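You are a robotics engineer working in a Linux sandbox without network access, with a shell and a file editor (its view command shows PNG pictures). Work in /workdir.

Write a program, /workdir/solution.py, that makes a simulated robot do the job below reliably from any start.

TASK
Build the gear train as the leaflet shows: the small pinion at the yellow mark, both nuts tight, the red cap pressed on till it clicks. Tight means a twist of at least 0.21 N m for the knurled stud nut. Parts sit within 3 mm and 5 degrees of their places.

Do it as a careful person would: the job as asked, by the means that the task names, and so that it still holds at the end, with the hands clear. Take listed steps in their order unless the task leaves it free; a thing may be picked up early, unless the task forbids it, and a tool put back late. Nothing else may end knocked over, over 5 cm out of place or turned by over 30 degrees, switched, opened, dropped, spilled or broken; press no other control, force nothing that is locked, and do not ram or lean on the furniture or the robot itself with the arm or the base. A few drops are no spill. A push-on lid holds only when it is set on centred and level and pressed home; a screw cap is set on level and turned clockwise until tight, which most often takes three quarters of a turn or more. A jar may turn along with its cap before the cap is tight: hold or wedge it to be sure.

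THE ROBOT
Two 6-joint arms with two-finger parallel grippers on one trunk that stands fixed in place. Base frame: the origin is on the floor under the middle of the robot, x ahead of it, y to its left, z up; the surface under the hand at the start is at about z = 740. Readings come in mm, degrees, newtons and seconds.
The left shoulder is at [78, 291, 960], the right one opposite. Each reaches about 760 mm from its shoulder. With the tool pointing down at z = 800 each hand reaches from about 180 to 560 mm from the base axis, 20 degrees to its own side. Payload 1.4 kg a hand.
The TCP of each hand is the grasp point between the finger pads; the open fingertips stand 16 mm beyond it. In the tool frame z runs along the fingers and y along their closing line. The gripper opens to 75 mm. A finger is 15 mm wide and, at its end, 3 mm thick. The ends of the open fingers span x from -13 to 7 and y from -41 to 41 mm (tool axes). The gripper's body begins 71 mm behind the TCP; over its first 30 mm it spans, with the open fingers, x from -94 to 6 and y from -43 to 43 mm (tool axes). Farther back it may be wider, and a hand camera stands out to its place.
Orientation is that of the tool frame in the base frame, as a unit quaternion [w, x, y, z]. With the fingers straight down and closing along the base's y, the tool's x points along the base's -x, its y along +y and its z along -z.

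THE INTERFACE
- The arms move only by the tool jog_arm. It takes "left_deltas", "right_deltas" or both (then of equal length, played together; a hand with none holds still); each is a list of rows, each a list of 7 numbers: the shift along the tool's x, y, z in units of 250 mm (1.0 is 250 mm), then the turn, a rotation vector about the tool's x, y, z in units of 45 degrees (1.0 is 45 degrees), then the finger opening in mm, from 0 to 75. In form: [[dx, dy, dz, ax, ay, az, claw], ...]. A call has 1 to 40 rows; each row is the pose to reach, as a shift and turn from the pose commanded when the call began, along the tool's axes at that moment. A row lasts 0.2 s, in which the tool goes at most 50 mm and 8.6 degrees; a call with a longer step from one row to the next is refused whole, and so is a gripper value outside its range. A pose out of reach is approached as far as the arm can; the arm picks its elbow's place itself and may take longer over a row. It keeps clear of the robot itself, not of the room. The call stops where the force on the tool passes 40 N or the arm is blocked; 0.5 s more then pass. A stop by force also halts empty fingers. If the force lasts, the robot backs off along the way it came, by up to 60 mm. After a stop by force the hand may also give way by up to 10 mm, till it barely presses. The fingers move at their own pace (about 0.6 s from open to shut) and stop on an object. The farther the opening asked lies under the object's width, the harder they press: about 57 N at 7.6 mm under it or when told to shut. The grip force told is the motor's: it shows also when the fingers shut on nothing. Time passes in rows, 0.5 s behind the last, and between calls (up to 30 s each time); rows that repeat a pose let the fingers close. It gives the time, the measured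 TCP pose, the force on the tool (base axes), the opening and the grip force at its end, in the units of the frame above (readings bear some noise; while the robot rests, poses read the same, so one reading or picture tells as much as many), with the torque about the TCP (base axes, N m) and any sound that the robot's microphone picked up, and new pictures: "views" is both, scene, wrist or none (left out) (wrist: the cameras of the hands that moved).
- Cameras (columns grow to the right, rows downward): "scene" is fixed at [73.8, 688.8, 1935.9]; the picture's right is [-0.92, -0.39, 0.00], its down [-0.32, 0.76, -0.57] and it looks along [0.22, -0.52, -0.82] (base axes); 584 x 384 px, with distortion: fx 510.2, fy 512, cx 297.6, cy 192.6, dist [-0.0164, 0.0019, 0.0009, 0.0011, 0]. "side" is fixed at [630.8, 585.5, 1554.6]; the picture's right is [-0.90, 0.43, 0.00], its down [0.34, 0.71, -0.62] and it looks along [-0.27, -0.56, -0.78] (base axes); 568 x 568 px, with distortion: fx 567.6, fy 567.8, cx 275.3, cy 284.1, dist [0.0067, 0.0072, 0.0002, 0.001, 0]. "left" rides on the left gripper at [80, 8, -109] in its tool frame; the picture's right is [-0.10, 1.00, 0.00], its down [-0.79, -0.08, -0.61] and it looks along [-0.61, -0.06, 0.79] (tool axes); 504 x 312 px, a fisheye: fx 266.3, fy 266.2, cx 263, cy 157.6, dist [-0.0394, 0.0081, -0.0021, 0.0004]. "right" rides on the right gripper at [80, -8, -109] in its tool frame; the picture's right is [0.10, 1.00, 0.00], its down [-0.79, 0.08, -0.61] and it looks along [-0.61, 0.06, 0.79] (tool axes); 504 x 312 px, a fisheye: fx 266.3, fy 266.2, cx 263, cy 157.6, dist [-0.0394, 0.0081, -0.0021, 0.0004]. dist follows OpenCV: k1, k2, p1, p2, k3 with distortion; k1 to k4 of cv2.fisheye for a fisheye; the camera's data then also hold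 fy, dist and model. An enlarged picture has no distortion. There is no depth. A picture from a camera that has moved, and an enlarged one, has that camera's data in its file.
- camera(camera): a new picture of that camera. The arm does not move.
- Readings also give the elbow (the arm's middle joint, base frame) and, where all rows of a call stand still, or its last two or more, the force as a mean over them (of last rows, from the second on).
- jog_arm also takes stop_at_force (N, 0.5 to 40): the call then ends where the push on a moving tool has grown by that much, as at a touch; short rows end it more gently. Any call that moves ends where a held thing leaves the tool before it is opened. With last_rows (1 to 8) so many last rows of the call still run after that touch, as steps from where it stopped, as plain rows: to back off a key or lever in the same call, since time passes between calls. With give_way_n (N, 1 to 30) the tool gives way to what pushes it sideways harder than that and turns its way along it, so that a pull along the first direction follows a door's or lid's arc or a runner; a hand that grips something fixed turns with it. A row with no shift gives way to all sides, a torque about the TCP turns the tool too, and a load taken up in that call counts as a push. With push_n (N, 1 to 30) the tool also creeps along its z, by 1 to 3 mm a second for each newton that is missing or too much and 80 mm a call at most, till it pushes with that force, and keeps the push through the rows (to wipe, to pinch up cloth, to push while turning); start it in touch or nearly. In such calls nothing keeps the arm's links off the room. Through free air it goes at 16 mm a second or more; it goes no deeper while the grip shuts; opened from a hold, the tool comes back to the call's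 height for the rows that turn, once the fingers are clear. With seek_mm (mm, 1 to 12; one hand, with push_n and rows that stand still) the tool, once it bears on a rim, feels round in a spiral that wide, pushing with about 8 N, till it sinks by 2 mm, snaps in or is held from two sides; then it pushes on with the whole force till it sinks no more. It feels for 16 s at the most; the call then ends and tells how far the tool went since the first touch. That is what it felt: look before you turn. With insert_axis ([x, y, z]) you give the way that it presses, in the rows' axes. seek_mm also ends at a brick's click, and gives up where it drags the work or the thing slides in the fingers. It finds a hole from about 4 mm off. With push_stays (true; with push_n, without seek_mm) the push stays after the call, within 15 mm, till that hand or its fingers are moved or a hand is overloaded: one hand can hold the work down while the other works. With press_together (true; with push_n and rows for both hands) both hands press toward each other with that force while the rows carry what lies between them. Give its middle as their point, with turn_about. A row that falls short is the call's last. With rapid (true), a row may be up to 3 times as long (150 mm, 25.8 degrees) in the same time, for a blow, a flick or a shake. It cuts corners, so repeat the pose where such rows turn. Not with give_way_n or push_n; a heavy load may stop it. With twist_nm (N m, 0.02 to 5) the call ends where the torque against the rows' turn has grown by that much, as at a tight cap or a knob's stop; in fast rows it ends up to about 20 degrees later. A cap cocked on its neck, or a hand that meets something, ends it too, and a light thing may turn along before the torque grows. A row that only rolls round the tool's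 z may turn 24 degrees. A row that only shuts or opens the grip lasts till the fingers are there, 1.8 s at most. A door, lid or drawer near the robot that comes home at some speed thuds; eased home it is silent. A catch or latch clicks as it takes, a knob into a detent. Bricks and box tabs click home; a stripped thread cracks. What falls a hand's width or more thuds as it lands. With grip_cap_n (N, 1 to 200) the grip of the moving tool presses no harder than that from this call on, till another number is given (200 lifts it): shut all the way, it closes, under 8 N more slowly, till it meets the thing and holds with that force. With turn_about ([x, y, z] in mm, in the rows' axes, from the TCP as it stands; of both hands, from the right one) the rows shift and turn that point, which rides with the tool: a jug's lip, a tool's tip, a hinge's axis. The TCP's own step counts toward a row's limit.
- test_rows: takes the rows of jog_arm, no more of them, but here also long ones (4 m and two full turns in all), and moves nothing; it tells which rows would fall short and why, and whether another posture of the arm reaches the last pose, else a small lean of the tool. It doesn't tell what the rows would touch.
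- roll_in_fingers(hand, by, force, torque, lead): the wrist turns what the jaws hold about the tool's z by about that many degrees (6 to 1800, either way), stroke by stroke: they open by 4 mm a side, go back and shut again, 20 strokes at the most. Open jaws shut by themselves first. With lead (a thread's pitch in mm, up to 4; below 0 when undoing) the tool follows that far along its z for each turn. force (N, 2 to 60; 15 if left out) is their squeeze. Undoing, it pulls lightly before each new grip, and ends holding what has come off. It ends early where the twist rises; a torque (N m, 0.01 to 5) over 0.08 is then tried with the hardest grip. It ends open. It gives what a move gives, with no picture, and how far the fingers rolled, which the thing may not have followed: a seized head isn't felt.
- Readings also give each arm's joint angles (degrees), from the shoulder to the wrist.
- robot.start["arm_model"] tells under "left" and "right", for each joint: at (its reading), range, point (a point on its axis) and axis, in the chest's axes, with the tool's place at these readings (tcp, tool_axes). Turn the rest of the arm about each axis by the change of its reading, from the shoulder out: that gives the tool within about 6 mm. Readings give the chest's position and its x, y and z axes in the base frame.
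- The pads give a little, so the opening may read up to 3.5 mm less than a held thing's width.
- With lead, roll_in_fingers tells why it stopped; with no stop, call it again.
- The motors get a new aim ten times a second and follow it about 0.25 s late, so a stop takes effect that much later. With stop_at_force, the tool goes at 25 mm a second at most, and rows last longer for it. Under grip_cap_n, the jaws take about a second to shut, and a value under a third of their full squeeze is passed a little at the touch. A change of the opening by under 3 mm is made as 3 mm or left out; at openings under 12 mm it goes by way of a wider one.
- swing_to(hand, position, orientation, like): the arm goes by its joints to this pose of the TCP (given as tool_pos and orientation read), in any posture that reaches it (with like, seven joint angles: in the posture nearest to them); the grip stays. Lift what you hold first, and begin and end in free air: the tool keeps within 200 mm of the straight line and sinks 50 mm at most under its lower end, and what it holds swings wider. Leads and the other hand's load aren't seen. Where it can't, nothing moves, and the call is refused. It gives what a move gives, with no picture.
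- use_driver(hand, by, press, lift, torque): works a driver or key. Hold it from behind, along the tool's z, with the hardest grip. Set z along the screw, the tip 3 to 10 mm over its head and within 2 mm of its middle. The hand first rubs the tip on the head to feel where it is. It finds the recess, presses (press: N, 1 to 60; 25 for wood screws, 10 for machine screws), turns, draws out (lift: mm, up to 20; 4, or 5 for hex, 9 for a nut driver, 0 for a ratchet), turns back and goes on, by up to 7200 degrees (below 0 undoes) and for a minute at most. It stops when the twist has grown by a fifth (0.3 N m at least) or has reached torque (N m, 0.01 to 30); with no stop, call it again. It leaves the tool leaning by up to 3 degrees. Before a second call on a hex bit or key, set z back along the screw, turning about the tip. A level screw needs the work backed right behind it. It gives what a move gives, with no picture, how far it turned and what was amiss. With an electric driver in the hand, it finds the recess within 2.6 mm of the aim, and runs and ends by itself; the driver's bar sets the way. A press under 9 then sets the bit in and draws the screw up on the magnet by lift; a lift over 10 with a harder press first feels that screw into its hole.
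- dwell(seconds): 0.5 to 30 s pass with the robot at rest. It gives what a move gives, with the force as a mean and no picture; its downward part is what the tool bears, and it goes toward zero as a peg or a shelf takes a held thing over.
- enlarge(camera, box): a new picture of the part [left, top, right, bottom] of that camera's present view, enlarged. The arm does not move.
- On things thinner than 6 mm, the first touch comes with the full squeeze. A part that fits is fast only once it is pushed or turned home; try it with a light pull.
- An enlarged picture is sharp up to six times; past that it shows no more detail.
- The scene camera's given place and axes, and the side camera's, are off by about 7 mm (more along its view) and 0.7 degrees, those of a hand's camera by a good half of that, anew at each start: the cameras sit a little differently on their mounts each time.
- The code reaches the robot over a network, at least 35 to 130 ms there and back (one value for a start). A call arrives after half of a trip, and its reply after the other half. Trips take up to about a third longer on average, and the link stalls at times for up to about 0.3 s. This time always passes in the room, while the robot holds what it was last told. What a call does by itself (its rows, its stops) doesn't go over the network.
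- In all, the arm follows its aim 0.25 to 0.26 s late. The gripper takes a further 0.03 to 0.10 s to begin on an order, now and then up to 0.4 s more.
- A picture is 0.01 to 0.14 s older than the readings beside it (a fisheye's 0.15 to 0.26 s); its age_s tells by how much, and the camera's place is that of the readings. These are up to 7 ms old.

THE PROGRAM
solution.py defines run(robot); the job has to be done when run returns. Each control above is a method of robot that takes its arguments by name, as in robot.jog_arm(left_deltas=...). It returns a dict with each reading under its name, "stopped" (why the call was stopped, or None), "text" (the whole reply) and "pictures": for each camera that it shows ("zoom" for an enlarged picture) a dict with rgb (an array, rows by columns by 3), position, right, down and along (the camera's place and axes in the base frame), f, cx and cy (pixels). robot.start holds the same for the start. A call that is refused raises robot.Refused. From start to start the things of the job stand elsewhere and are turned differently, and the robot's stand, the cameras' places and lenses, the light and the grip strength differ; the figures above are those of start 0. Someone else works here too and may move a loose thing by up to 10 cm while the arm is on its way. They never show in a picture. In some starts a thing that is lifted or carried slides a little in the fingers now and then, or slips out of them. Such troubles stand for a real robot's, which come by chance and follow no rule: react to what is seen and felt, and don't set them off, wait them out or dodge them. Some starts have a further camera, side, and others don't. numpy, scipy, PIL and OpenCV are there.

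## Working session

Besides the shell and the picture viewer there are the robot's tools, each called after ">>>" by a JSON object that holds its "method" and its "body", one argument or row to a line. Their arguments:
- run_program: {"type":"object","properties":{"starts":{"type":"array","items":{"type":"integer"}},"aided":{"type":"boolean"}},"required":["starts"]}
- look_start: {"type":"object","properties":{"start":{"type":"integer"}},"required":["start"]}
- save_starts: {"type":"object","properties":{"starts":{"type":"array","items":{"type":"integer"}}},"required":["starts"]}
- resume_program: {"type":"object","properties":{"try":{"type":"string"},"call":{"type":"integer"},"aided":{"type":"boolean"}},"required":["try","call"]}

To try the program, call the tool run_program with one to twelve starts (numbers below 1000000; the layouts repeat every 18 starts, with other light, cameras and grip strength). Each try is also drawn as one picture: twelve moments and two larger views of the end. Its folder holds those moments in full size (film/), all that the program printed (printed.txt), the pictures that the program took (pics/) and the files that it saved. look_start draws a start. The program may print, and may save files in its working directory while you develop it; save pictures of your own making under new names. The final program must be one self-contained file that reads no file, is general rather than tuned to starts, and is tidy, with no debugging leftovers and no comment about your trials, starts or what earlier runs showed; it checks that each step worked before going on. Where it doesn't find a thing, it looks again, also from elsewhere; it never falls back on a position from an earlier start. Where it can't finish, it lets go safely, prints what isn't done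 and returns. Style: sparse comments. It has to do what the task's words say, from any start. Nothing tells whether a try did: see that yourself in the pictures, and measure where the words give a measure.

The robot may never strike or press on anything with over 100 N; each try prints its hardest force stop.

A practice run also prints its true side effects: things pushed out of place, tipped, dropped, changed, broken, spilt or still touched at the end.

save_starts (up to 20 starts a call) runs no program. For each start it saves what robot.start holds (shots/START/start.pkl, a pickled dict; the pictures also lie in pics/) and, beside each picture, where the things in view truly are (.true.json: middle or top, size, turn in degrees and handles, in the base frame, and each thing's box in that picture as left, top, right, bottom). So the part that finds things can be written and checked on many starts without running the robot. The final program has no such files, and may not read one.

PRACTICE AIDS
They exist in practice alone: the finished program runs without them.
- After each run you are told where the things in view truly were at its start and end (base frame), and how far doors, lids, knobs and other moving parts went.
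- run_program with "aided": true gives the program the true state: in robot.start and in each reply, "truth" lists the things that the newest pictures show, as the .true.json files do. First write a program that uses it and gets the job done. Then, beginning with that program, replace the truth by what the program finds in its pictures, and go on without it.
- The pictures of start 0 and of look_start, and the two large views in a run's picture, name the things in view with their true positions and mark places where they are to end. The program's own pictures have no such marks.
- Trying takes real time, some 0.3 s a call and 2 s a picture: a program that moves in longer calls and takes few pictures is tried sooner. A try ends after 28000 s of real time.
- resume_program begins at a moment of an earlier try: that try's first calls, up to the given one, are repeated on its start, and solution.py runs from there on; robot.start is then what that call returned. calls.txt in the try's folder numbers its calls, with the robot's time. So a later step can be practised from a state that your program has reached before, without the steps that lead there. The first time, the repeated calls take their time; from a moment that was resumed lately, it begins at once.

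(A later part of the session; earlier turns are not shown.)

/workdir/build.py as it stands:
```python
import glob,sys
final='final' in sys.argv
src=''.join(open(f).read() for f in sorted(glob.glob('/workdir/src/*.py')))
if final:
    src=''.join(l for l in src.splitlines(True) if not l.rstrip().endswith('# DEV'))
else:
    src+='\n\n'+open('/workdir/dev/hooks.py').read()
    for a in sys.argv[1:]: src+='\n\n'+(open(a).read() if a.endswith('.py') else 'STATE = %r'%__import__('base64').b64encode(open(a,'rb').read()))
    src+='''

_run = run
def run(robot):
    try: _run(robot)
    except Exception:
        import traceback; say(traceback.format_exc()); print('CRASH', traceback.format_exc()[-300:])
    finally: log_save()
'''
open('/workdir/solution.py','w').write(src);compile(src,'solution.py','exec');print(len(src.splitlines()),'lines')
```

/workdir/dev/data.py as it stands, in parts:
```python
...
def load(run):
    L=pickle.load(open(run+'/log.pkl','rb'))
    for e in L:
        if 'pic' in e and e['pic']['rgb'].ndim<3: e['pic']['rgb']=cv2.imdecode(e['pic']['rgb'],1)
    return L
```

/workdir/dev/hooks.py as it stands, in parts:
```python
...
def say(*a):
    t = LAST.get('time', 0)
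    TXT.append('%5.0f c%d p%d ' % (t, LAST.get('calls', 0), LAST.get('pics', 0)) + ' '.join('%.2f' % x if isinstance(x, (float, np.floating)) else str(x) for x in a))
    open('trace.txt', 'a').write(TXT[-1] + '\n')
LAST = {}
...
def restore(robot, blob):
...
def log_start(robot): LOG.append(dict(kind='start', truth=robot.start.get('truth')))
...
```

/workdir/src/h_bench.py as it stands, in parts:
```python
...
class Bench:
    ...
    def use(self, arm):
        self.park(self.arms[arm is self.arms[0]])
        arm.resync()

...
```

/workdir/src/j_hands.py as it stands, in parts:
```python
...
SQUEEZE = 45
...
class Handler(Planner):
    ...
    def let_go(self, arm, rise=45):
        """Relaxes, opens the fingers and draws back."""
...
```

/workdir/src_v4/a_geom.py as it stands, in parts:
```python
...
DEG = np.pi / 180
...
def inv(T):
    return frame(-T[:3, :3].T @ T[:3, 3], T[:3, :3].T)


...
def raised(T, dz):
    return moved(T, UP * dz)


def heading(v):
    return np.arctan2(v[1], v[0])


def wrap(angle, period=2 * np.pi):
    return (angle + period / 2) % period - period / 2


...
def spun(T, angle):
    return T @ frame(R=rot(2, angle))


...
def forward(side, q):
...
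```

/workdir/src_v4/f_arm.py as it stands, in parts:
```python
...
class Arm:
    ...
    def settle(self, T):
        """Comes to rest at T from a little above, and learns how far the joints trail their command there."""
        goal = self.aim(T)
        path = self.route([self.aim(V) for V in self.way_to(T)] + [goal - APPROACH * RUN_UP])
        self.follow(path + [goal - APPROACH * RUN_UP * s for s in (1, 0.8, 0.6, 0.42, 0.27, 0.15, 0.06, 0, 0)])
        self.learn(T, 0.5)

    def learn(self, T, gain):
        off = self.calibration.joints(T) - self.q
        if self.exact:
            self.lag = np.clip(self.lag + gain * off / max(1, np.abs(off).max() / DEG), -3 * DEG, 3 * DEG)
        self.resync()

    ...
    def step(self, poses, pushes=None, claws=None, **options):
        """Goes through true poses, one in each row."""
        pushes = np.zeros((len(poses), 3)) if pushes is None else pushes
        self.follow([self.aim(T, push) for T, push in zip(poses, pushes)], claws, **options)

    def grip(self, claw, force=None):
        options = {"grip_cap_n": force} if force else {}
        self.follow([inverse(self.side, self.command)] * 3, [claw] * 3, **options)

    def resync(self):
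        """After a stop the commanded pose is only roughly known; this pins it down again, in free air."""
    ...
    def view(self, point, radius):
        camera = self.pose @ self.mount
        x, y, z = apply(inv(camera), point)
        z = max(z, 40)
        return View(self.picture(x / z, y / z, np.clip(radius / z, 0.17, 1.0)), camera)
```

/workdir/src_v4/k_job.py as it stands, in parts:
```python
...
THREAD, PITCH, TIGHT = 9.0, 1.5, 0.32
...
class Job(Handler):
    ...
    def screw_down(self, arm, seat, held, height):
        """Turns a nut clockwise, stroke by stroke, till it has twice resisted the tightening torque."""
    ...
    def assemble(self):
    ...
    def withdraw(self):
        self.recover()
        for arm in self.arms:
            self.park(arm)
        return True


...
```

View /workdir/pics/a.png

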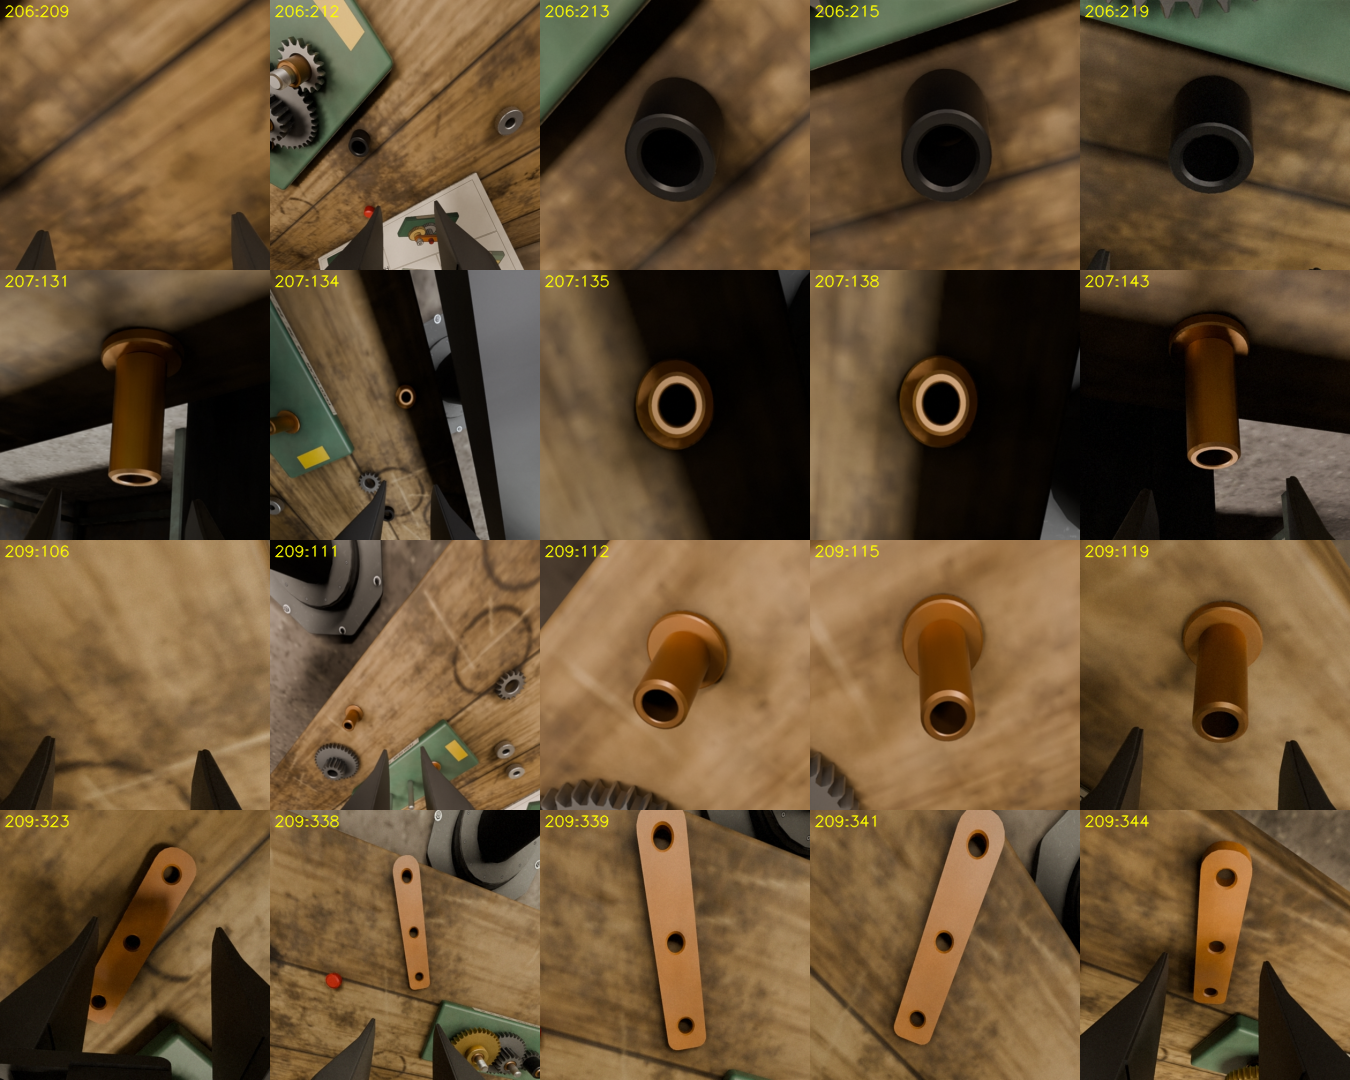

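```bash
cd /workdir && cat src/f_arm.py | sed -n 1,219p | grep -n "def \|torque" ; sed -n 1,60p dev/hooks.py
```

```text
17:def camera_axes(picture):
23:    def __init__(self, robot, name, stand):
32:    def note(self, reply):
37:        self.force, self.torque = np.array(reply[self.name + "_ft_force"]), reply[self.name + "_torque"][2]  # DEV
42:    def pose(self):
46:    def fingers(self):
50:    def empty(self):
54:    def rows(self, poses, claws):
58:    def follow(self, path, claws=None, **options):
76:    def pace(self, path, speed=1.0):
84:    def ramp(self, start, goal, speed):
94:    def route(self, waypoints, speed=1.0):
100:    def reaches(self, T, margin=0.0):
103:    def aim(self, T, push=(0, 0, 0)):
111:    def go(self, *poses, speed=1.0):
114:    def overhead(self, T):
123:    def track(self, stops):
131:    def detour(self, A, B, points):
133:        def room(poses):
143:    def way_to(self, T):
150:    def settle(self, T):
157:    def learn(self, T, gain):
163:    def miss(self, T):
167:    def step(self, poses, pushes=None, claws=None, **options):
172:    def grip(self, claw, force=None):
176:    def resync(self):
189:    def pixel(self, a, b):
196:    def sees(self, point):
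202:    def picture(self, a, b, half):
215:    def view(self, point, radius):
import pickle
np.set_printoptions(precision=2, suppress=True, linewidth=200)
LOG, TXT = [], []
def say(*a):
    t = LAST.get('time', 0)
    TXT.append('%5.0f c%d p%d ' % (t, LAST.get('calls', 0), LAST.get('pics', 0)) + ' '.join('%.2f' % x if isinstance(x, (float, np.floating)) else str(x) for x in a))
    open('trace.txt', 'a').write(TXT[-1] + '\n')
LAST = {}
def log_move(arm, options):
    r = arm.reply; LAST['time'] = r['time']; LAST['calls'] = LAST.get('calls', 0) + 1
    extra = [l for l in r['text'].split('\n') if l.strip() and not l.startswith(('time', 'left_', 'right_', 'chest', 'left joints', 'right joints', 'truth'))]
    LOG.append(dict(kind='move', arm=arm.name, time=r['time'], q=arm.q, command=arm.command, claw=arm.claw, opening=arm.opening, force=arm.force, torque=r[arm.name + '_torque'], grasp=r[arm.name + '_grasp_force'], extra=extra, options=options, stopped=r['stopped']))
    if r['stopped'] or extra: say('  reply', arm.name, r['stopped'], [e[:250] for e in extra])
def log_picture(arm, reply):
    p = dict(reply['pictures']['zoom']); p['rgb'] = cv2.imencode('.png', p['rgb'])[1]; LAST['pics'] = LAST.get('pics', 0) + 1; LAST['calls'] = LAST.get('calls', 0) + 1
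    LAST['truth'] = reply.get('truth')
    LOG.append(dict(kind='zoom', n=LAST['pics'], arm=arm.name, time=LAST.get('time'), pic=p, q=arm.q, tool=arm.pose, mount=arm.mount, opening=arm.opening, truth=reply.get('truth'), fits=[]))
def log_fit(name, T, hiders=(), back=1, **more):
    Z = [e for e in LOG if e['kind'] == 'zoom']
    for e in Z[-back:]: e['fits'].append((name, T, more))
def log_save(): pickle.dump(LOG, open('log.pkl', 'wb'))
NAME = {'bronze gear bush': 'bush', 'small pinion': 'pinion', 'short spacer': 'short spacer', 'long spacer': 'long spacer', 'double gear': 'double gear', 'brass gear': 'brass gear', 'orange tie bar': 'tie bar', 'knurled stud nut': 'nut', 'red dust cap': 'cap'}
def log_survey(bench, found):
    LOG.append(dict(kind='survey', found=[(p.name, p.pose, p.score) for p in found], kept=[(p.name, p.pose, p.score) for p in bench.loose], plate=bench.plate))
    say('survey', len(bench.loose), ' '.join('%s %.0f,%.0f %.2f;' % (p.name, *p.place[:2], p.score) for p in bench.loose))
def checkpoint(job, **more):
    P = lambda p: dict(name=p.name, pose=p.pose, lost=p.lost, rise=p.rise, fastened=p.fastened)
    st = dict(leaflet=job.leaflet, plate=job.plate, stand=job.stand, loose=[P(p) for p in job.loose], fitted=[P(p) for p in job.fitted], last=dict(LAST, truth=None),
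              arms=[dict({k: v for k, v in a.__dict__.items() if k not in ('robot', 'calibration', 'reply')}, x=a.calibration.x, sightings=a.calibration.sightings) for a in job.arms])
    for a in st['arms']: a['lens'] = dict(a['lens'], rgb=a['lens']['rgb'].shape)
    st['more'] = {k: ('part', job.loose.index(v)) if isinstance(v, Part) else ('arm', job.arms.index(v)) if isinstance(v, Arm) else v for k, v in more.items()}
    pickle.dump(st, open('state_%d.pkl' % LAST['calls'], 'wb')); say('checkpoint', LAST['calls'])
def restore(robot, blob):
    import base64
    st = pickle.loads(base64.b64decode(blob)); job = Job.__new__(Job); job.plate_lost = False; job.attempts = []; job.leaflet = st.get('leaflet', frame([900, 0, TABLE])); job.stand = st.get('stand', stand_blocks(frame([900, 0, 0]), 215)); LAST.update(st['last'])
    def P(d): p = Part(d['name'], d['pose']); p.__dict__.update(d); return p
    job.plate, job.loose, job.fitted, job.arms = st['plate'], [P(d) for d in st['loose']], [P(d) for d in st['fitted']], []
    for d in st['arms']:
        a = Arm.__new__(Arm); a.clicked = False; a.holding = 0; a.__dict__.update(d); a.robot = robot; a.stand = job.stand; a.calibration = Calibration(a.side); a.calibration.x, a.calibration.sightings = d['x'], d['sightings']
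        a.lens['rgb'] = np.zeros(a.lens['rgb']); a.reply = robot.start; job.arms.append(a)
    return job, {k: (job.loose if v[0] == 'part' else job.arms)[v[1]] if isinstance(v, tuple) else v for k, v in st['more'].items()}
def log_start(robot): LOG.append(dict(kind='start', truth=robot.start.get('truth')))
def quick(robot):
    b = Job(robot); truth = robot.start['truth']
    LOG.append(dict(kind='start', truth=truth))
    b.find_cameras(); b.find_plate(); b.calibrate_arms(); b.find_leaflet()
    C = [t['centre'] for t in truth if 'quad' in t['name']][0]; G = frame([*b.plate[:2, 3], 0], b.plate[:3, :3]) @ inv(frame([*C[:2], 0]))
    b.loose = [Part(NAME[t['name']], G @ frame([*t['centre'][:2], TABLE], rot(2, t['yaw'] * DEG))) for t in truth if t['name'] in NAME]
    b.G = G
    return b

def scene_of(b):
    P = lambda p: (p.name, p.pose, p.lost)
    return dict(plate=b.plate, leaflet=b.leaflet, loose=[P(p) for p in b.loose], fitted=[P(p) for p in b.fitted])
```

```bash
cd /workdir && cat > dev/x13.py <<'E'
NUTS = []
_sd = Job.screw_down
def _screw(self, arm, seat, held, height):
    _sd(self, arm, seat, held, height); NUTS.append((arm, seat, held, arm.lag))
Job.screw_down = _screw
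def nut_turns(robot):
    return [(t['centre'][1], t['yaw']) for t in robot.camera(camera='scene')['truth'] if 'nut' in t['name']]
def run(robot):
    job = Job(robot); log_start(robot); job.assemble()
    print('built', nut_turns(robot))
    for arm, S, held, lag in NUTS:
        tool = lambda a: spun(raised(S, 1), a * DEG) @ inv(held)
        job.use(arm); arm.claw = 41
        arm.settle(raised(tool(35), 50)); arm.step([raised(tool(35), h) for h in (45, 36, 25, 15, 7, 2, 0, 0, 0)])
        for k in range(2):
            arm.step([tool(a) for a in (35, 30, 25, 20, 15, 12, 10, 10, 10)[4 * k:]]); arm.learn(tool(10), 0.7)
        free = []
        for a in (9, 8, 7):
            arm.step([tool(a)] * 4); free.append(arm.torque)
        arm.holding = 28; arm.grip(0, SQUEEZE); out = []
        for a in np.arange(7, -12, -0.5):
            arm.step([tool(a)] * 4); out.append(abs(arm.torque - free[-1]))
            if out[-1] > 0.28: break
        print('free', free, 'twist beyond it %.2f' % max(out), 'after %.1f deg' % (7 - a), 'opening', arm.opening)
        job.let_go(arm)
    job.withdraw(); print('after', nut_turns(robot))
E
python build.py dev/x13.py
```

```text
2211 lines
```

>>> {"method": "run_program", "body": {
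  "starts": [206,209,211],
  "aided": true
}}

```text
start 206: the program ran to its end; ended at 1340 s after 615 calls; force stops 0; side effects: none; picture: runs/042_start206/film.png
truly, at the start (base frame, mm): bronze gear bush middle [319.0, 402.0, 761.0], turned 88.0 degrees; bronze gear bush middle [214.0, 131.0, 761.0], turned 35.0 degrees; bronze gear bush middle [674.0, 126.0, 761.0], turned 169.0 degrees; small pinion middle [286.0, 147.0, 746.0], turned -53.0 degrees; short spacer middle [380.0, 125.0, 746.0], turned -87.0 degrees; long spacer middle [463.0, 32.0, 752.0], turned 82.0 degrees; double gear middle [338.0, -235.0, 758.0], turned 72.0 degrees; brass gear middle [395.0, -455.0, 752.0], turned 72.0 degrees; orange tie bar middle [217.0, -110.0, 745.0], turned -101.0 degrees; knurled stud nut middle [531.0, 137.0, 749.0], turned -11.0 degrees; knurled stud nut middle [397.0, 240.0, 749.0], turned 49.0 degrees; red dust cap middle [530.0, -108.0, 748.0], turned -102.0 degrees; green gear quadrant middle [355.0, -50.0, 784.0], turned -90.0 degrees; leaflet middle [667.0, -134.0, 873.0], turned -92.0 degrees
truly, at the end (base frame, mm): bronze gear bush middle [355.0, 2.0, 783.0], turned 21.0 degrees; bronze gear bush middle [355.0, -50.0, 783.0], turned 18.0 degrees; bronze gear bush middle [355.0, -102.0, 783.0], turned -179.0 degrees; small pinion middle [355.0, 2.0, 772.0], turned -57.0 degrees; short spacer middle [355.0, -102.0, 772.0], turned -109.0 degrees; long spacer middle [355.0, 2.0, 790.0], turned 71.0 degrees; double gear middle [355.0, -50.0, 784.0], turned 112.0 degrees; brass gear middle [355.0, -102.0, 791.0], turned 164.0 degrees; orange tie bar middle [355.0, -50.0, 809.0], turned -90.0 degrees; knurled stud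 nut middle [355.0, -102.0, 823.0], turned -62.0 degrees; knurled stud nut middle [355.0, 2.0, 823.0], turned -2.0 degrees; red dust cap middle [355.0, -50.0, 822.0], turned -68.0 degrees; green gear quadrant middle [355.0, -50.0, 784.0], turned -90.0 degrees
built [(-102.0, -61.0), (2.0, -2.0)]
free [0.03, 0.05, -0.01] twist beyond it 0.29 after 9.5 deg opening 26.6
free [0.05, 0.03, 0.02] twist beyond it 0.29 after 3.5 deg opening 26.6
after [(-102.0, -62.0), (2.0, -2.0)]

start 209: the program ran to its end; ended at 1408 s after 651 calls; force stops 0; side effects: none; picture: runs/042_start209/film.png
truly, at the start (base frame, mm): bronze gear bush middle [402.0, 371.0, 761.0], turned 69.0 degrees; bronze gear bush middle [365.0, 64.0, 761.0], turned 50.0 degrees; bronze gear bush middle [383.0, 297.0, 761.0], turned -13.0 degrees; small pinion middle [476.0, 156.0, 746.0], turned 83.0 degrees; short spacer middle [489.0, 331.0, 746.0], turned 17.0 degrees; long spacer middle [608.0, 244.0, 752.0], turned 102.0 degrees; double gear middle [391.0, -122.0, 758.0], turned 4.0 degrees; brass gear middle [459.0, -400.0, 752.0], turned -104.0 degrees; orange tie bar middle [624.0, -189.0, 745.0], turned -76.0 degrees; knurled stud nut middle [566.0, 107.0, 749.0], turned -32.0 degrees; knurled stud nut middle [627.0, 102.0, 749.0], turned -177.0 degrees; red dust cap middle [468.0, -319.0, 748.0], turned -174.0 degrees; green gear quadrant middle [505.0, -50.0, 784.0], turned -90.0 degrees
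truly, at the end (base frame, mm): bronze gear bush middle [505.0, -102.0, 783.0], turned -9.0 degrees; bronze gear bush middle [505.0, -50.0, 783.0], turned 19.0 degrees; bronze gear bush middle [505.0, 2.0, 783.0], turned -45.0 degrees; small pinion middle [505.0, 2.0, 772.0], turned 52.0 degrees; short spacer middle [505.0, -102.0, 772.0], turned -45.0 degrees; long spacer middle [505.0, 2.0, 790.0], turned 80.0 degrees; double gear middle [504.0, -50.0, 784.0], turned 21.0 degrees; brass gear middle [506.0, -102.0, 791.0], turned -42.0 degrees; orange tie bar middle [505.0, -50.0, 809.0], turned -90.0 degrees; knurled stud nut middle [505.0, 2.0, 823.0], turned -66.0 degrees; knurled stud nut middle [505.0, -102.0, 823.0], turned 140.0 degrees; red dust cap middle [505.0, -50.0, 822.0], turned -139.0 degrees; green gear quadrant middle [505.0, -50.0, 784.0], turned -90.0 degrees
fitting the tie bar: the tie bar is not where it was seen
built [(2.0, -62.0), (-102.0, 145.0)]
free [0.04, 0.02, 0.05] twist beyond it 0.32 after 6.0 deg opening 27.0
free [0.02, -0.01, 0.03] twist beyond it 0.29 after 17.0 deg opening 26.4
after [(2.0, -66.0), (-102.0, 140.0)]

start 211: the program ran to its end; ended at 1337 s after 611 calls; force stops 0; side effects: none; picture: runs/042_start211/film.png
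truly, at the start (base frame, mm): bronze gear bush middle [460.0, 288.0, 761.0], turned 150.0 degrees; bronze gear bush middle [253.0, 132.0, 761.0], turned 161.0 degrees; bronze gear bush middle [224.0, 203.0, 761.0], turned 115.0 degrees; small pinion middle [343.0, 291.0, 746.0], turned 161.0 degrees; short spacer middle [450.0, 234.0, 746.0], turned 137.0 degrees; long spacer middle [435.0, 375.0, 752.0], turned -13.0 degrees; double gear middle [318.0, -107.0, 758.0], turned 176.0 degrees; brass gear middle [279.0, -222.0, 752.0], turned -58.0 degrees; orange tie bar middle [493.0, -36.0, 745.0], turned -79.0 degrees; knurled stud nut middle [532.0, 236.0, 749.0], turned 9.0 degrees; knurled stud nut middle [562.0, 358.0, 749.0], turned -108.0 degrees; red dust cap middle [407.0, -118.0, 748.0], turned -2.0 degrees; green gear quadrant middle [355.0, 100.0, 784.0], turned -90.0 degrees; leaflet middle [699.0, 80.0, 873.0], turned -98.0 degrees
truly, at the end (base frame, mm): bronze gear bush middle [355.0, 152.0, 783.0], turned 128.0 degrees; bronze gear bush middle [355.0, 100.0, 783.0], turned -161.0 degrees; bronze gear bush middle [355.0, 48.0, 783.0], turned 155.0 degrees; small pinion middle [355.0, 152.0, 772.0], turned 147.0 degrees; short spacer middle [355.0, 48.0, 772.0], turned 109.0 degrees; long spacer middle [355.0, 152.0, 790.0], turned -44.0 degrees; double gear middle [355.0, 100.0, 784.0], turned -160.0 degrees; brass gear middle [356.0, 48.0, 791.0], turned -53.0 degrees; orange tie bar middle [355.0, 100.0, 809.0], turned -90.0 degrees; knurled stud nut middle [355.0, 48.0, 823.0], turned -35.0 degrees; knurled stud nut middle [355.0, 152.0, 823.0], turned -159.0 degrees; red dust cap middle [355.0, 100.0, 822.0], turned 31.0 degrees; green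 gear quadrant middle [355.0, 100.0, 784.0], turned -90.0 degrees
built [(48.0, -34.0), (152.0, -158.0)]
free [0.02, 0.04, 0.0] twist beyond it 0.29 after 9.5 deg opening 26.6
free [0.02, 0.02, 0.02] twist beyond it 0.36 after 3.5 deg opening 26.8
after [(48.0, -35.0), (152.0, -159.0)]
```

```bash
cd /workdir && cp dev/final_v2.py solution.py && cd dev && cat > t70.py <<'E'
from lib import *
import pickle
for run in sys.argv[1:]:
    L=[e for e in pickle.load(open(f'/workdir/runs/{run}/log.pkl','rb')) if e['kind']=='move']
    side={'left':1,'right':-1}
    idx=[i for i,e in enumerate(L) if e['stopped']]
    print(run,[(i,L[i]['arm'],str(L[i]['stopped'])[:70]) for i in idx])
    last=idx[-1]
    cur=None
    for i,e in enumerate(L[last:],last):
        if e['claw']==0 and 25<e['opening']<28 and i>last+12:
            h=heading(e['command'][:,1])/DEG;T=forward(side[e['arm']],e['q']) if 'forward' in globals() else None
            T=T[0] if isinstance(T,tuple) else T
            m=heading(T[:,1])/DEG
            if cur is None: cur=(h,m);print('\n ramp',e['arm'],end=' ')
            print('%.1f/%.1f/%.2f'%(wrap((h-cur[0])*DEG,2*np.pi)/DEG,wrap((m-cur[1])*DEG,2*np.pi)/DEG,e['torque'][2]),end=' ')
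        else: cur=None
    print()
E
grep -n "^def " ../src/d_calib.py ../src/a_geom.py | head -40; python t70.py 042_start206 042_start209 042_start211; grep "stroke" ../runs/042_start209/trace.txt | awk '{print}' | grep -B3 -A0 "" | tail -4; sed -n 28,75p ../src/f_arm.py; sed -n 100,110p ../src/f_arm.py;  sed -n 150,188p ../src/f_arm.py
```

```text
../src/d_calib.py:5:def twist(T):
../src/d_calib.py:9:def gravity_load(q):
../src/d_calib.py:55:def calibrate(calibrations, plate):
../src/a_geom.py:19:def norm(v):
../src/a_geom.py:23:def unit(v):
../src/a_geom.py:27:def turn(vector):
../src/a_geom.py:31:def turn_of(R):
../src/a_geom.py:35:def rot(axis, angle):
../src/a_geom.py:42:def frame(p=(0, 0, 0), R=np.eye(3)):
../src/a_geom.py:48:def inv(T):
../src/a_geom.py:52:def apply(T, P):
../src/a_geom.py:56:def moved(T, shift):
../src/a_geom.py:60:def raised(T, dz):
../src/a_geom.py:64:def heading(v):
../src/a_geom.py:68:def wrap(angle, period=2 * np.pi):
../src/a_geom.py:72:def lean(T):
../src/a_geom.py:76:def upright(T):
../src/a_geom.py:80:def spun(T, angle):
../src/a_geom.py:84:def tool_axes(yaw, tilt=0.0):
../src/a_geom.py:89:def blend(A, B, share):
../src/a_geom.py:99:def shoulder(side):
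../src/a_geom.py:103:def forward(side, q):
../src/a_geom.py:113:def inverse(side, T):
../src/a_geom.py:130:def joint_margin(q):
042_start206 [(277, 'left', 'stopped in row 8 (left hand): the torque grew by the amount asked; the'), (282, 'left', 'stopped in row 8 (left hand): the torque grew by the amount asked; the'), (419, 'left', 'stopped in row 7 (left hand): the torque grew by the amount asked; the'), (426, 'left', 'stopped in row 4 (left hand): the torque grew by the amount asked; the')]

 ramp left 0.0/0.0/0.03 0.0/-0.0/0.02 -0.5/-0.0/0.00 -1.0/-0.1/0.09 -1.5/-0.5/0.16 -2.0/-1.0/0.11 -2.5/-1.2/0.13 -3.0/-1.9/0.11 -3.5/-2.5/0.12 -4.0/-2.9/0.11 -4.5/-3.3/0.11 -5.0/-4.3/0.07 -5.5/-4.5/0.08 -6.0/-5.0/0.08 -6.5/-5.6/0.12 -7.0/-6.1/0.10 -7.5/-6.3/0.15 -8.0/-6.4/0.17 -8.5/-6.7/0.21 -9.0/-7.1/0.26 -9.5/-7.6/0.28 -7.8/-7.5/0.07 
 ramp left 0.0/0.0/0.08 0.0/0.0/0.09 -0.5/-0.1/0.12 -1.0/-0.1/0.16 -1.5/-0.1/0.20 -2.0/-0.4/0.23 -2.5/-0.6/0.30 -3.0/-0.9/0.26 -3.5/-1.1/0.31 -1.2/-1.1/0.10 
042_start209 [(288, 'left', 'stopped in row 7 (left hand): the torque grew by the amount asked; the'), (293, 'left', 'stopped in row 3 (left hand): the torque grew by the amount asked; the'), (420, 'left', 'stopped in row 9 (left hand): the torque grew by the amount asked; the'), (425, 'left', 'stopped in row 3 (left hand): the torque grew by the amount asked; the')]

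 ramp left 0.0/0.0/0.07 0.0/0.0/0.04 -0.5/0.0/0.08 -1.0/-0.1/0.13 -1.5/-0.2/0.18 -2.0/-0.4/0.24 -2.5/-0.7/0.25 -3.0/-1.2/0.25 -3.5/-1.6/0.22 -4.0/-2.3/0.24 -4.5/-2.5/0.24 -5.0/-3.4/0.25 -5.5/-3.6/0.25 -6.0/-4.0/0.37 -4.6/-4.0/0.08 
 ramp left 0.0/0.0/0.06 0.0/0.0/0.09 -0.5/0.0/0.10 -1.0/-0.1/0.14 -1.5/-0.4/0.18 -2.0/-0.6/0.21 -2.5/-1.3/0.22 -3.0/-1.9/0.20 -3.5/-2.1/0.19 -4.0/-2.7/0.23 -4.5/-3.0/0.23 -5.0/-3.7/0.21 -5.5/-4.1/0.18 -6.0/-5.1/0.13 -6.5/-5.4/0.18 -7.0/-6.1/0.16 -7.5/-6.5/0.14 -8.0/-7.0/0.17 -8.5/-7.5/0.11 -9.0/-7.9/0.13 -9.5/-8.5/0.05 -10.0/-9.2/0.08 -10.5/-9.5/0.14 -10.9/-9.6/0.16 -11.4/-10.0/0.16 -11.9/-10.4/0.19 -12.4/-10.9/0.24 -12.9/-11.5/0.23 -13.4/-11.8/0.23 -13.9/-12.2/0.25 -14.4/-12.9/0.21 -14.9/-13.4/0.23 -15.4/-13.9/0.23 -15.9/-14.6/0.20 -16.4/-14.8/0.22 -16.9/-15.2/0.32 -15.3/-15.2/-0.02 
042_start211 [(282, 'left', 'stopped in row 8 (left hand): the torque grew by the amount asked; the'), (287, 'left', 'stopped in row 7 (left hand): the torque grew by the amount asked; the'), (411, 'left', 'stopped in row 11 (left hand): the torque grew by the amount asked; th'), (416, 'left', 'stopped in row 4 (left hand): the torque grew by the amount asked; the')]

 ramp left 0.0/0.0/0.01 -0.0/0.0/0.00 -0.5/0.0/0.00 -1.0/-0.4/0.03 -1.5/-0.8/0.04 -2.0/-1.5/0.09 -2.5/-2.0/0.07 -3.0/-2.6/0.06 -3.5/-3.1/0.03 -4.0/-3.4/0.07 -4.5/-3.6/0.07 -5.0/-4.2/0.16 -5.5/-4.6/0.11 -6.0/-4.7/0.15 -6.5/-4.9/0.20 -7.0/-5.3/0.21 -7.5/-5.7/0.24 -8.0/-6.2/0.28 -8.5/-6.7/0.26 -9.0/-7.2/0.26 -9.5/-7.6/0.29 -7.8/-7.5/0.09 
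 ramp left 0.0/0.0/0.08 0.0/-0.0/0.00 -0.5/0.0/0.09 -1.0/-0.1/0.11 -1.5/-0.2/0.20 -2.0/-0.3/0.24 -2.5/-0.6/0.28 -3.0/-0.7/0.28 -3.5/-1.2/0.38 -1.3/-1.2/0.12 
 1210 c533 p120    stroke 25 0.74 [ 1.23 -3.46  1.18] -39.54 0.03 [-2.7  1.2  0. ] 26.40
 1220 c537 p120    stroke 26 0.41 [ 1.2  -3.41  0.68] -39.10 0.07 [-1.1 -0.2 -0.3] 26.70
 1230 c541 p120    stroke 27 0.08 [ 1.95 -2.43  1.22] -1.84 -0.13 [0.1 0.5 1.7] 26.40
 1237 c546 p120    stroke 28 -0.09 [2.42 0.82 1.89] 38.79 -0.02 [-1.4  0.6 -0.3] 27.00
        self.lag, self.load, self.holding = APPROACH * FRICTION, 0.0, 0.0
        self.lens = robot.start["pictures"][name]
        self.mount = inv(self.reading) @ frame(self.lens["position"], camera_axes(self.lens))

    def note(self, reply):
        attitude = Rotation.from_quat(np.roll(reply[self.name + "_orientation"], -1)).as_matrix()
        self.reading = frame(reply[self.name + "_tool_pos"], attitude)
        self.q = inverse(self.side, self.reading)
        self.opening = reply[self.name + "_grip_width"]
        self.force, self.torque = np.array(reply[self.name + "_ft_force"]), reply[self.name + "_torque"][2]  # DEV
        self.clicked |= bool(re.search(r"heard:.*(snap|click)", reply["text"]))
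        self.reply = reply

    @property
    def pose(self):
        return self.calibration.true_pose(self.q)

    @property
    def fingers(self):
        return Fingers(self.opening), self.pose

    @property
    def empty(self):
        """Whether the fingers have shut well past the width of what they took."""
        return self.opening < self.holding - 6

    def rows(self, poses, claws):
        steps = [twist(inv(self.command) @ T) for T in poses]
        return [[*map(float, s[3:] / 250), *map(float, s[:3] / (45 * DEG)), float(c)] for s, c in zip(steps, claws)]

    def follow(self, path, claws=None, **options):
        """Plays joint angles row by row."""
        poses = [forward(self.side, q) for q in path]
        claws = [self.claw] * len(poses) if claws is None else claws
        for k in range(0, len(poses), 40):
            rows = self.rows(poses[k:k + 40], claws[k:k + 40])
            try:
                self.note(self.robot.jog_arm(**{self.name + "_deltas": rows}, **options))
            except self.robot.Refused as refusal:
                raise Setback(str(refusal))
            self.command, self.claw = poses[k:k + 40][-1], claws[k:k + 40][-1]
            log_move(self, options)  # DEV
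            if self.reply["stopped"] or "short by" in self.reply["text"]:
                left = twist(inv(self.command) @ self.reading)
                self.command, self.exact = self.reading, False
                if self.reply["stopped"] or norm(left[3:]) > 12 or norm(left[:3]) > 7 * DEG:
                    raise Setback(self.reply["stopped"] or "a pose was out of reach")

    def reaches(self, T, margin=0.0):
        return joint_margin(self.calibration.joints(T)) > margin

    def aim(self, T, push=(0, 0, 0)):
        """The joint angles to command so that the hand bears its load at the true pose T and exerts a force there."""
        if not self.reaches(T, -2 * DEG):
            raise Setback("a pose is out of reach")
        q = self.calibration.joints(T)
        levers = [(forward(self.side, q + e) - forward(self.side, q))[:3, 3] for e in np.eye(6) * 1e-3]
        return q + self.lag + np.array(levers) @ (push + UP * self.load) / STIFFNESS

    def settle(self, T):
        """Comes to rest at T from a little above, and learns how far the joints trail their command there."""
        goal = self.aim(T)
        path = self.route([self.aim(V) for V in self.way_to(T)] + [goal - APPROACH * RUN_UP])
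        self.follow(path + [goal - APPROACH * RUN_UP * s for s in (1, 0.8, 0.6, 0.42, 0.27, 0.15, 0.06, 0, 0)])
        self.learn(T, 0.5)

    def learn(self, T, gain):
        off = self.calibration.joints(T) - self.q
        if self.exact:
            self.lag = np.clip(self.lag + gain * off / max(1, np.abs(off).max() / DEG), -3 * DEG, 3 * DEG)
        self.resync()

    def miss(self, T):
        off = twist(inv(T) @ self.pose)
        return norm(off[3:]) + 25 * norm(off[:3])

    def step(self, poses, pushes=None, claws=None, **options):
        """Goes through true poses, one in each row."""
        pushes = np.zeros((len(poses), 3)) if pushes is None else pushes
        self.follow([self.aim(T, push) for T, push in zip(poses, pushes)], claws, **options)

    def grip(self, claw, force=None):
        options = {"grip_cap_n": force} if force else {}
        self.follow([inverse(self.side, self.command)] * 3, [claw] * 3, **options)

    def resync(self):
        """After a stop the commanded pose is only roughly known; this pins it down again, in free air."""
        if not self.exact:
            x, y, z, w = Rotation.from_matrix(self.command[:3, :3]).as_quat()
            posture = list(self.reply[self.name + "_joint angles"])
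            try:
                self.note(self.robot.swing_to(hand=self.name, position=self.command[:3, 3].tolist(),
                                              orientation=[w, x, y, z], like=posture))
                self.exact = not self.reply["stopped"]
                log_move(self, "resync")  # DEV
            except self.robot.Refused:
                pass
```

```bash
cd /workdir && grep -l "^held " runs/*/printed.txt | while read f; do echo $f; cat $f | cut -c1-700; done; for r in 206 209 211; do echo == $r; grep -B6 -A1 "torque grew" runs/042_start$r/trace.txt | grep "stroke\|reply" | cut -c1-200 | sed 's/stopped in //; s/(left hand): the torque grew by the amount asked;//'; done; ls runs/042_start209/*.pkl; grep -n "STIFFNESS =\|STROKE =\|FRICTION =\|STROKE," src/*.py | head
```

```text
runs/027_start154/printed.txt
free 9.0:8.99/0.05 8.0:8.23/0.03 7.0:7.08/0.01
held 7.0:6.96/0.07 6.5:6.95/0.10 6.0:6.83/0.12 5.5:6.69/0.19 5.0:6.58/0.28 4.5:6.32/0.27 4.0:6.11/0.28 3.5:5.84/0.29 3.0:5.48/0.39 2.5:5.07/0.38 2.0:4.83/0.38 1.5:4.24/0.45 1.0:3.88/0.41 0.5:3.36/0.45 0.0:2.89/0.46 -0.5:2.63/0.50 -1.0:2.27/0.47 -1.5:1.75/0.49 -2.0:1.16/0.49 -2.5:0.70/0.47 -3.0:0.19/0.49 -3.5:-0.18/0.49 -4.0:-0.91/0.48 -4.5:-1.28/0.44 -5.0:-1.75/0.49 -5.5:-2.22/0.47 -6.0:-2.95/0.49 -6.5:-3.33/0.43 -7.0:-3.69/0.50 -7.5:-4.28/0.48 -8.0:-4.74/0.48 -8.5:-5.22/0.48
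== 206
  807 c366 p100    stroke 24 1.08 [ 1.2  -1.95  1.77] -39.25 0.07 [-1.1  1.3 -0.1] 27.00
  817 c370 p100    stroke 25 0.75 [ 1.08 -1.66  1.48] -39.39 0.01 [-1.7  0.7 -0.1] 26.20
  828 c374 p100    stroke 26 0.42 [ 1.06 -1.91  0.47] -39.16 0.05 [-2.   0.6 -0.8] 26.60
  837 c378 p100   reply left row 8  the commanded pose is now the measured one ['stopped in row 8 (left hand): the torque grew by the amount
  837 c378 p100    stroke 27 0.09 [ 2.37 -0.8  -0.44] 0.31 -0.17 [-1.3 -1.3 -0.8] 26.20
  846 c383 p100   reply left row 8  the commanded pose is now the measured one ['stopped in row 8 (left hand): the torque grew by the amount
  846 c383 p100    stroke 28 -0.07 [ 1.91 -0.3   1.08] 29.56 -0.08 [ 0.3 -0.2 -0.3] 26.20
 1168 c518 p107    stroke 25 0.76 [ 1.23 -2.36  2.56] -38.86 0.06 [-3.3  2.8  0.4] 27.00
 1180 c523 p107    stroke 26 0.43 [ 0.18 -0.93 -0.75] -39.27 0.03 [-1.7  1.9 -2.4] 26.60
 1189 c527 p107   reply left row 7  the commanded pose is now the measured one ['stopped in row 7 (left hand): the torque grew by the amount
 1189 c527 p107    stroke 27 0.10 [ 1.64 -1.39  1.86] 5.97 -0.02 [-0.2 -0.1 -0.2] 26.60
 1201 c534 p107   reply left row 4  the commanded pose is now the measured one ['stopped in row 4 (left hand): the torque grew by the amount
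 1201 c534 p107    stroke 28 -0.04 [ 1.29 -1.31  3.92] 38.96 -0.13 [-2.1  2.8  0.8] 26.20
== 209
  867 c390 p113    stroke 24 1.07 [ 0.99 -2.53  2.59] -39.18 0.05 [-2.3  1.4 -0.2] 26.70
  877 c394 p113    stroke 25 0.74 [ 1.02 -1.52  0.98] -38.97 0.02 [0.3 0.4 1.8] 26.70
  887 c398 p113    stroke 26 0.42 [ 0.82 -1.52 -0.11] -38.88 0.02 [-1.2  0.6 -0.5] 26.40
  896 c402 p113   reply left row 7  the commanded pose is now the measured one ['stopped in row 7 (left hand): the torque grew by the amount
  896 c402 p113    stroke 27 0.09 [ 2.88 -1.27  2.23] 7.28 -0.10 [-1.1 -0.2 -0.3] 26.70
  903 c407 p113   reply left row 3  the commanded pose is now the measured one ['stopped in row 3 (left hand): the torque grew by the amount
  903 c407 p113    stroke 28 -0.05 [ 1.07 -0.45  1.45] 39.39 -0.05 [-2.4  1.4 -0.6] 26.70
 1200 c529 p120    stroke 24 1.07 [ 1.26 -3.46  1.26] -39.07 0.03 [-3.4  2.1  0.6] 27.00
 1210 c533 p120    stroke 25 0.74 [ 1.23 -3.46  1.18] -39.54 0.03 [-2.7  1.2  0. ] 26.40
 1220 c537 p120    stroke 26 0.41 [ 1.2  -3.41  0.68] -39.10 0.07 [-1.1 -0.2 -0.3] 26.70
 1230 c541 p120   reply left row 9  the commanded pose is now the measured one ['stopped in row 9 (left hand): the torque grew by the amount
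 1230 c541 p120    stroke 27 0.08 [ 1.95 -2.43  1.22] -1.84 -0.13 [0.1 0.5 1.7] 26.40
 1237 c546 p120   reply left row 3  the commanded pose is now the measured one ['stopped in row 3 (left hand): the torque grew by the amount
 1237 c546 p120    stroke 28 -0.09 [2.42 0.82 1.89] 38.79 -0.02 [-1.4  0.6 -0.3] 27.00
== 211
  829 c373 p102    stroke 24 1.06 [ 0.25 -0.23  2.89] -39.62 0.01 [-1.7  0.2  0.4] 26.80
  840 c377 p102    stroke 25 0.73 [ 0.73 -0.53  2.4 ] -39.61 0.01 [-2.  -1.   0.4] 26.40
  850 c381 p102    stroke 26 0.40 [ 0.56 -0.54  1.1 ] -39.63 0.03 [-1.4 -0.4  0.5] 26.70
  860 c385 p102   reply left row 8  the commanded pose is now the measured one ['stopped in row 8 (left hand): the torque grew by the amount
  860 c385 p102    stroke 27 0.07 [2.61 0.3  0.96] 1.54 -0.15 [0.2 0.3 0. ] 26.20
  869 c390 p102   reply left row 7  the commanded pose is now the measured one ['stopped in row 7 (left hand): the torque grew by the amount
  869 c390 p102    stroke 28 -0.09 [3.24 1.77 2.42] 30.56 -0.03 [ 0.4  0.6 -0.4] 26.20
 1154 c507 p107    stroke 24 1.09 [ 0.86 -1.75  1.67] -39.00 0.03 [-1.8  1.2 -1.7] 26.80
 1164 c511 p107    stroke 25 0.76 [-0.19 -0.69  2.14] -38.98 0.05 [0.  0.9 0.6] 26.70
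 1175 c515 p107    stroke 26 0.43 [ 0.38 -1.37  0.66] -39.31 0.07 [-1.2  1.3 -0.7] 26.40
 1185 c519 p107   reply left row 11  the commanded pose is now the measured one ['stopped in row 11 (left hand): the torque grew by the amou
 1185 c519 p107    stroke 27 0.10 [ 2.27 -1.43  1.42] -12.53 -0.29 [ 0.3  0.  -0.7] 26.20
 1192 c524 p107   reply left row 4  the commanded pose is now the measured one ['stopped in row 4 (left hand): the torque grew by the amount
 1192 c524 p107    stroke 28 -0.12 [ 1.5  -0.42  1.77] 39.31 -0.03 [ 1.1 -0.3 -0.5] 26.60
runs/042_start209/log.pkl
runs/042_start209/state_110.pkl
runs/042_start209/state_137.pkl
runs/042_start209/state_155.pkl
runs/042_start209/state_178.pkl
runs/042_start209/state_198.pkl
runs/042_start209/state_217.pkl
runs/042_start209/state_267.pkl
runs/042_start209/state_289.pkl
runs/042_start209/state_427.pkl
runs/042_start209/state_566.pkl
runs/042_start209/state_65.pkl
runs/042_start209/state_88.pkl
src/f_arm.py:11:FRICTION = np.array([0.23, 0.65, 0.25, 0.2, 0.35, 0.3]) * DEG
src/f_arm.py:13:STIFFNESS = np.array([80, 80, 80, 10, 10, 10])
src/i_planner.py:5:STROKE = 40 * DEG
src/i_planner.py:55:        spins = (-STROKE, STROKE) if part.name == "nut" else (0,)
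src/k_job.py:30:                way = np.r_[arc(angle, start), arc(start, STROKE), STROKE, STROKE]
src/k_job.py:41:            way = np.r_[arc(STROKE, -STROKE, 2 if resisted else 6.5), -STROKE, -STROKE]
```

```bash
cd /workdir && cat > dev/x14.py <<'E'
def run(robot):
    b, m = restore(robot, STATE); arm, seat, held, plate = m['arm'], m['seat'], m['held'], m['plate']
    S = plate @ seat; arm.holding = 28
    ang = lambda: heading((inv(S) @ arm.pose @ held)[:, 0]) / DEG
    def nut():
        arm.view(S[:3, 3], 60)
        T = [t for t in LAST['truth'] if 'nut' in t['name'] and t['centre'][2] > 800]
        return min(T, key=lambda t: abs(t['centre'][1] - S[1, 3]))['yaw'] if T else None
    follow, n = arm.follow, [0]
    def spy(path, claws=None, **o):
        n[0] += 'twist_nm' in o
        try: follow(path, claws, **o)
        finally:
            if n[0] >= 27: say('SPY', 'turn' if 'twist_nm' in o else 'grip' if claws and claws[0] == 0 else 'open' if claws else 'move', ang(), arm.torque, arm.opening, nut())
    arm.follow = spy
    b.screw_down(arm, S, held, THREAD)
    arm.follow = follow
    tool = lambda a: spun(raised(S, 1), a * DEG) @ inv(held)
    arm.grip(41); arm.resync(); say('SPY released', nut())
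    for k in range(2):
        arm.step([tool(a) for a in (39, 37, 35, 33, 32, 31, 30, 30, 30)[4 * k:]]); arm.learn(tool(30), 0.7)
    for a in (29, 28, 27):
        arm.step([tool(a)] * 4); say('SPY free', a, ang(), arm.torque)
    arm.grip(0, SQUEEZE); say('SPY gripped', ang(), arm.torque, nut())
    for k, a in enumerate(np.arange(27, -5, -1.0)):
        arm.step([tool(a)] * 5); say('SPY ramp', a, ang(), arm.torque, arm.opening, nut() if k % 2 == 0 else '')
    for k, a in enumerate(np.arange(-4, 45, 2.0)):
        arm.step([tool(a)] * 5); say('SPY back', a, ang(), arm.torque, arm.opening, nut() if k % 2 == 0 else '')
    for k, a in enumerate(np.arange(42, -5, -2.0)):
        arm.step([tool(a)] * 5); say('SPY again', a, ang(), arm.torque, arm.opening, nut() if k % 2 == 0 else '')
E
python build.py dev/x14.py runs/042_start209/state_289.pkl; sed -n 286,291p runs/042_start209/calls.txt
```

```text
2217 lines
286 610.2 s jog_arm
287 610.2 s enlarge
288 610.4 s enlarge
289 612.5 s jog_arm
290 613.8 s jog_arm
291 616.2 s jog_arm
```

>>> {"method": "resume_program", "body": {
  "try": "042_start209",
  "call": 289,
  "aided": true
}}

```text
start 209: the program ran to its end; ended at 1050 s after 260 calls; force stops 0; side effects: gear tie is still touched; gear nut0 is still touched; picture: runs/043_start209/film.png
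truly, at the start (base frame, mm): bronze gear bush middle [402.0, 371.0, 761.0], turned 69.0 degrees; bronze gear bush middle [365.0, 64.0, 761.0], turned 50.0 degrees; bronze gear bush middle [383.0, 297.0, 761.0], turned -13.0 degrees; small pinion middle [476.0, 156.0, 746.0], turned 83.0 degrees; short spacer middle [489.0, 331.0, 746.0], turned 17.0 degrees; long spacer middle [608.0, 244.0, 752.0], turned 102.0 degrees; double gear middle [391.0, -122.0, 758.0], turned 4.0 degrees; brass gear middle [459.0, -400.0, 752.0], turned -104.0 degrees; orange tie bar middle [624.0, -189.0, 745.0], turned -76.0 degrees; knurled stud nut middle [566.0, 107.0, 749.0], turned -32.0 degrees; knurled stud nut middle [627.0, 102.0, 749.0], turned -177.0 degrees; red dust cap middle [468.0, -319.0, 748.0], turned -174.0 degrees; green gear quadrant middle [505.0, -50.0, 784.0], turned -90.0 degrees
truly, at the end (base frame, mm): bronze gear bush middle [505.0, -102.0, 783.0], turned -9.0 degrees; bronze gear bush middle [505.0, -50.0, 783.0], turned 20.0 degrees; bronze gear bush middle [505.0, 2.0, 783.0], turned -45.0 degrees; small pinion middle [505.0, 2.0, 772.0], turned 52.0 degrees; short spacer middle [505.0, -102.0, 772.0], turned -45.0 degrees; long spacer middle [505.0, 2.0, 790.0], turned 80.0 degrees; double gear middle [504.0, -50.0, 784.0], turned 22.0 degrees; brass gear middle [505.0, -102.0, 791.0], turned -42.0 degrees; orange tie bar middle [505.0, -50.0, 809.0], turned -90.0 degrees; knurled stud nut middle [505.0, 2.0, 823.0], turned -78.0 degrees; knurled stud nut middle [627.0, 102.0, 749.0], turned -177.0 degrees; red dust cap middle [468.0, -319.0, 748.0], turned -174.0 degrees; green gear quadrant middle [505.0, -50.0, 784.0], turned -90.0 degrees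; leaflet middle [835.0, 36.0, 873.0], turned -80.0 degrees
```

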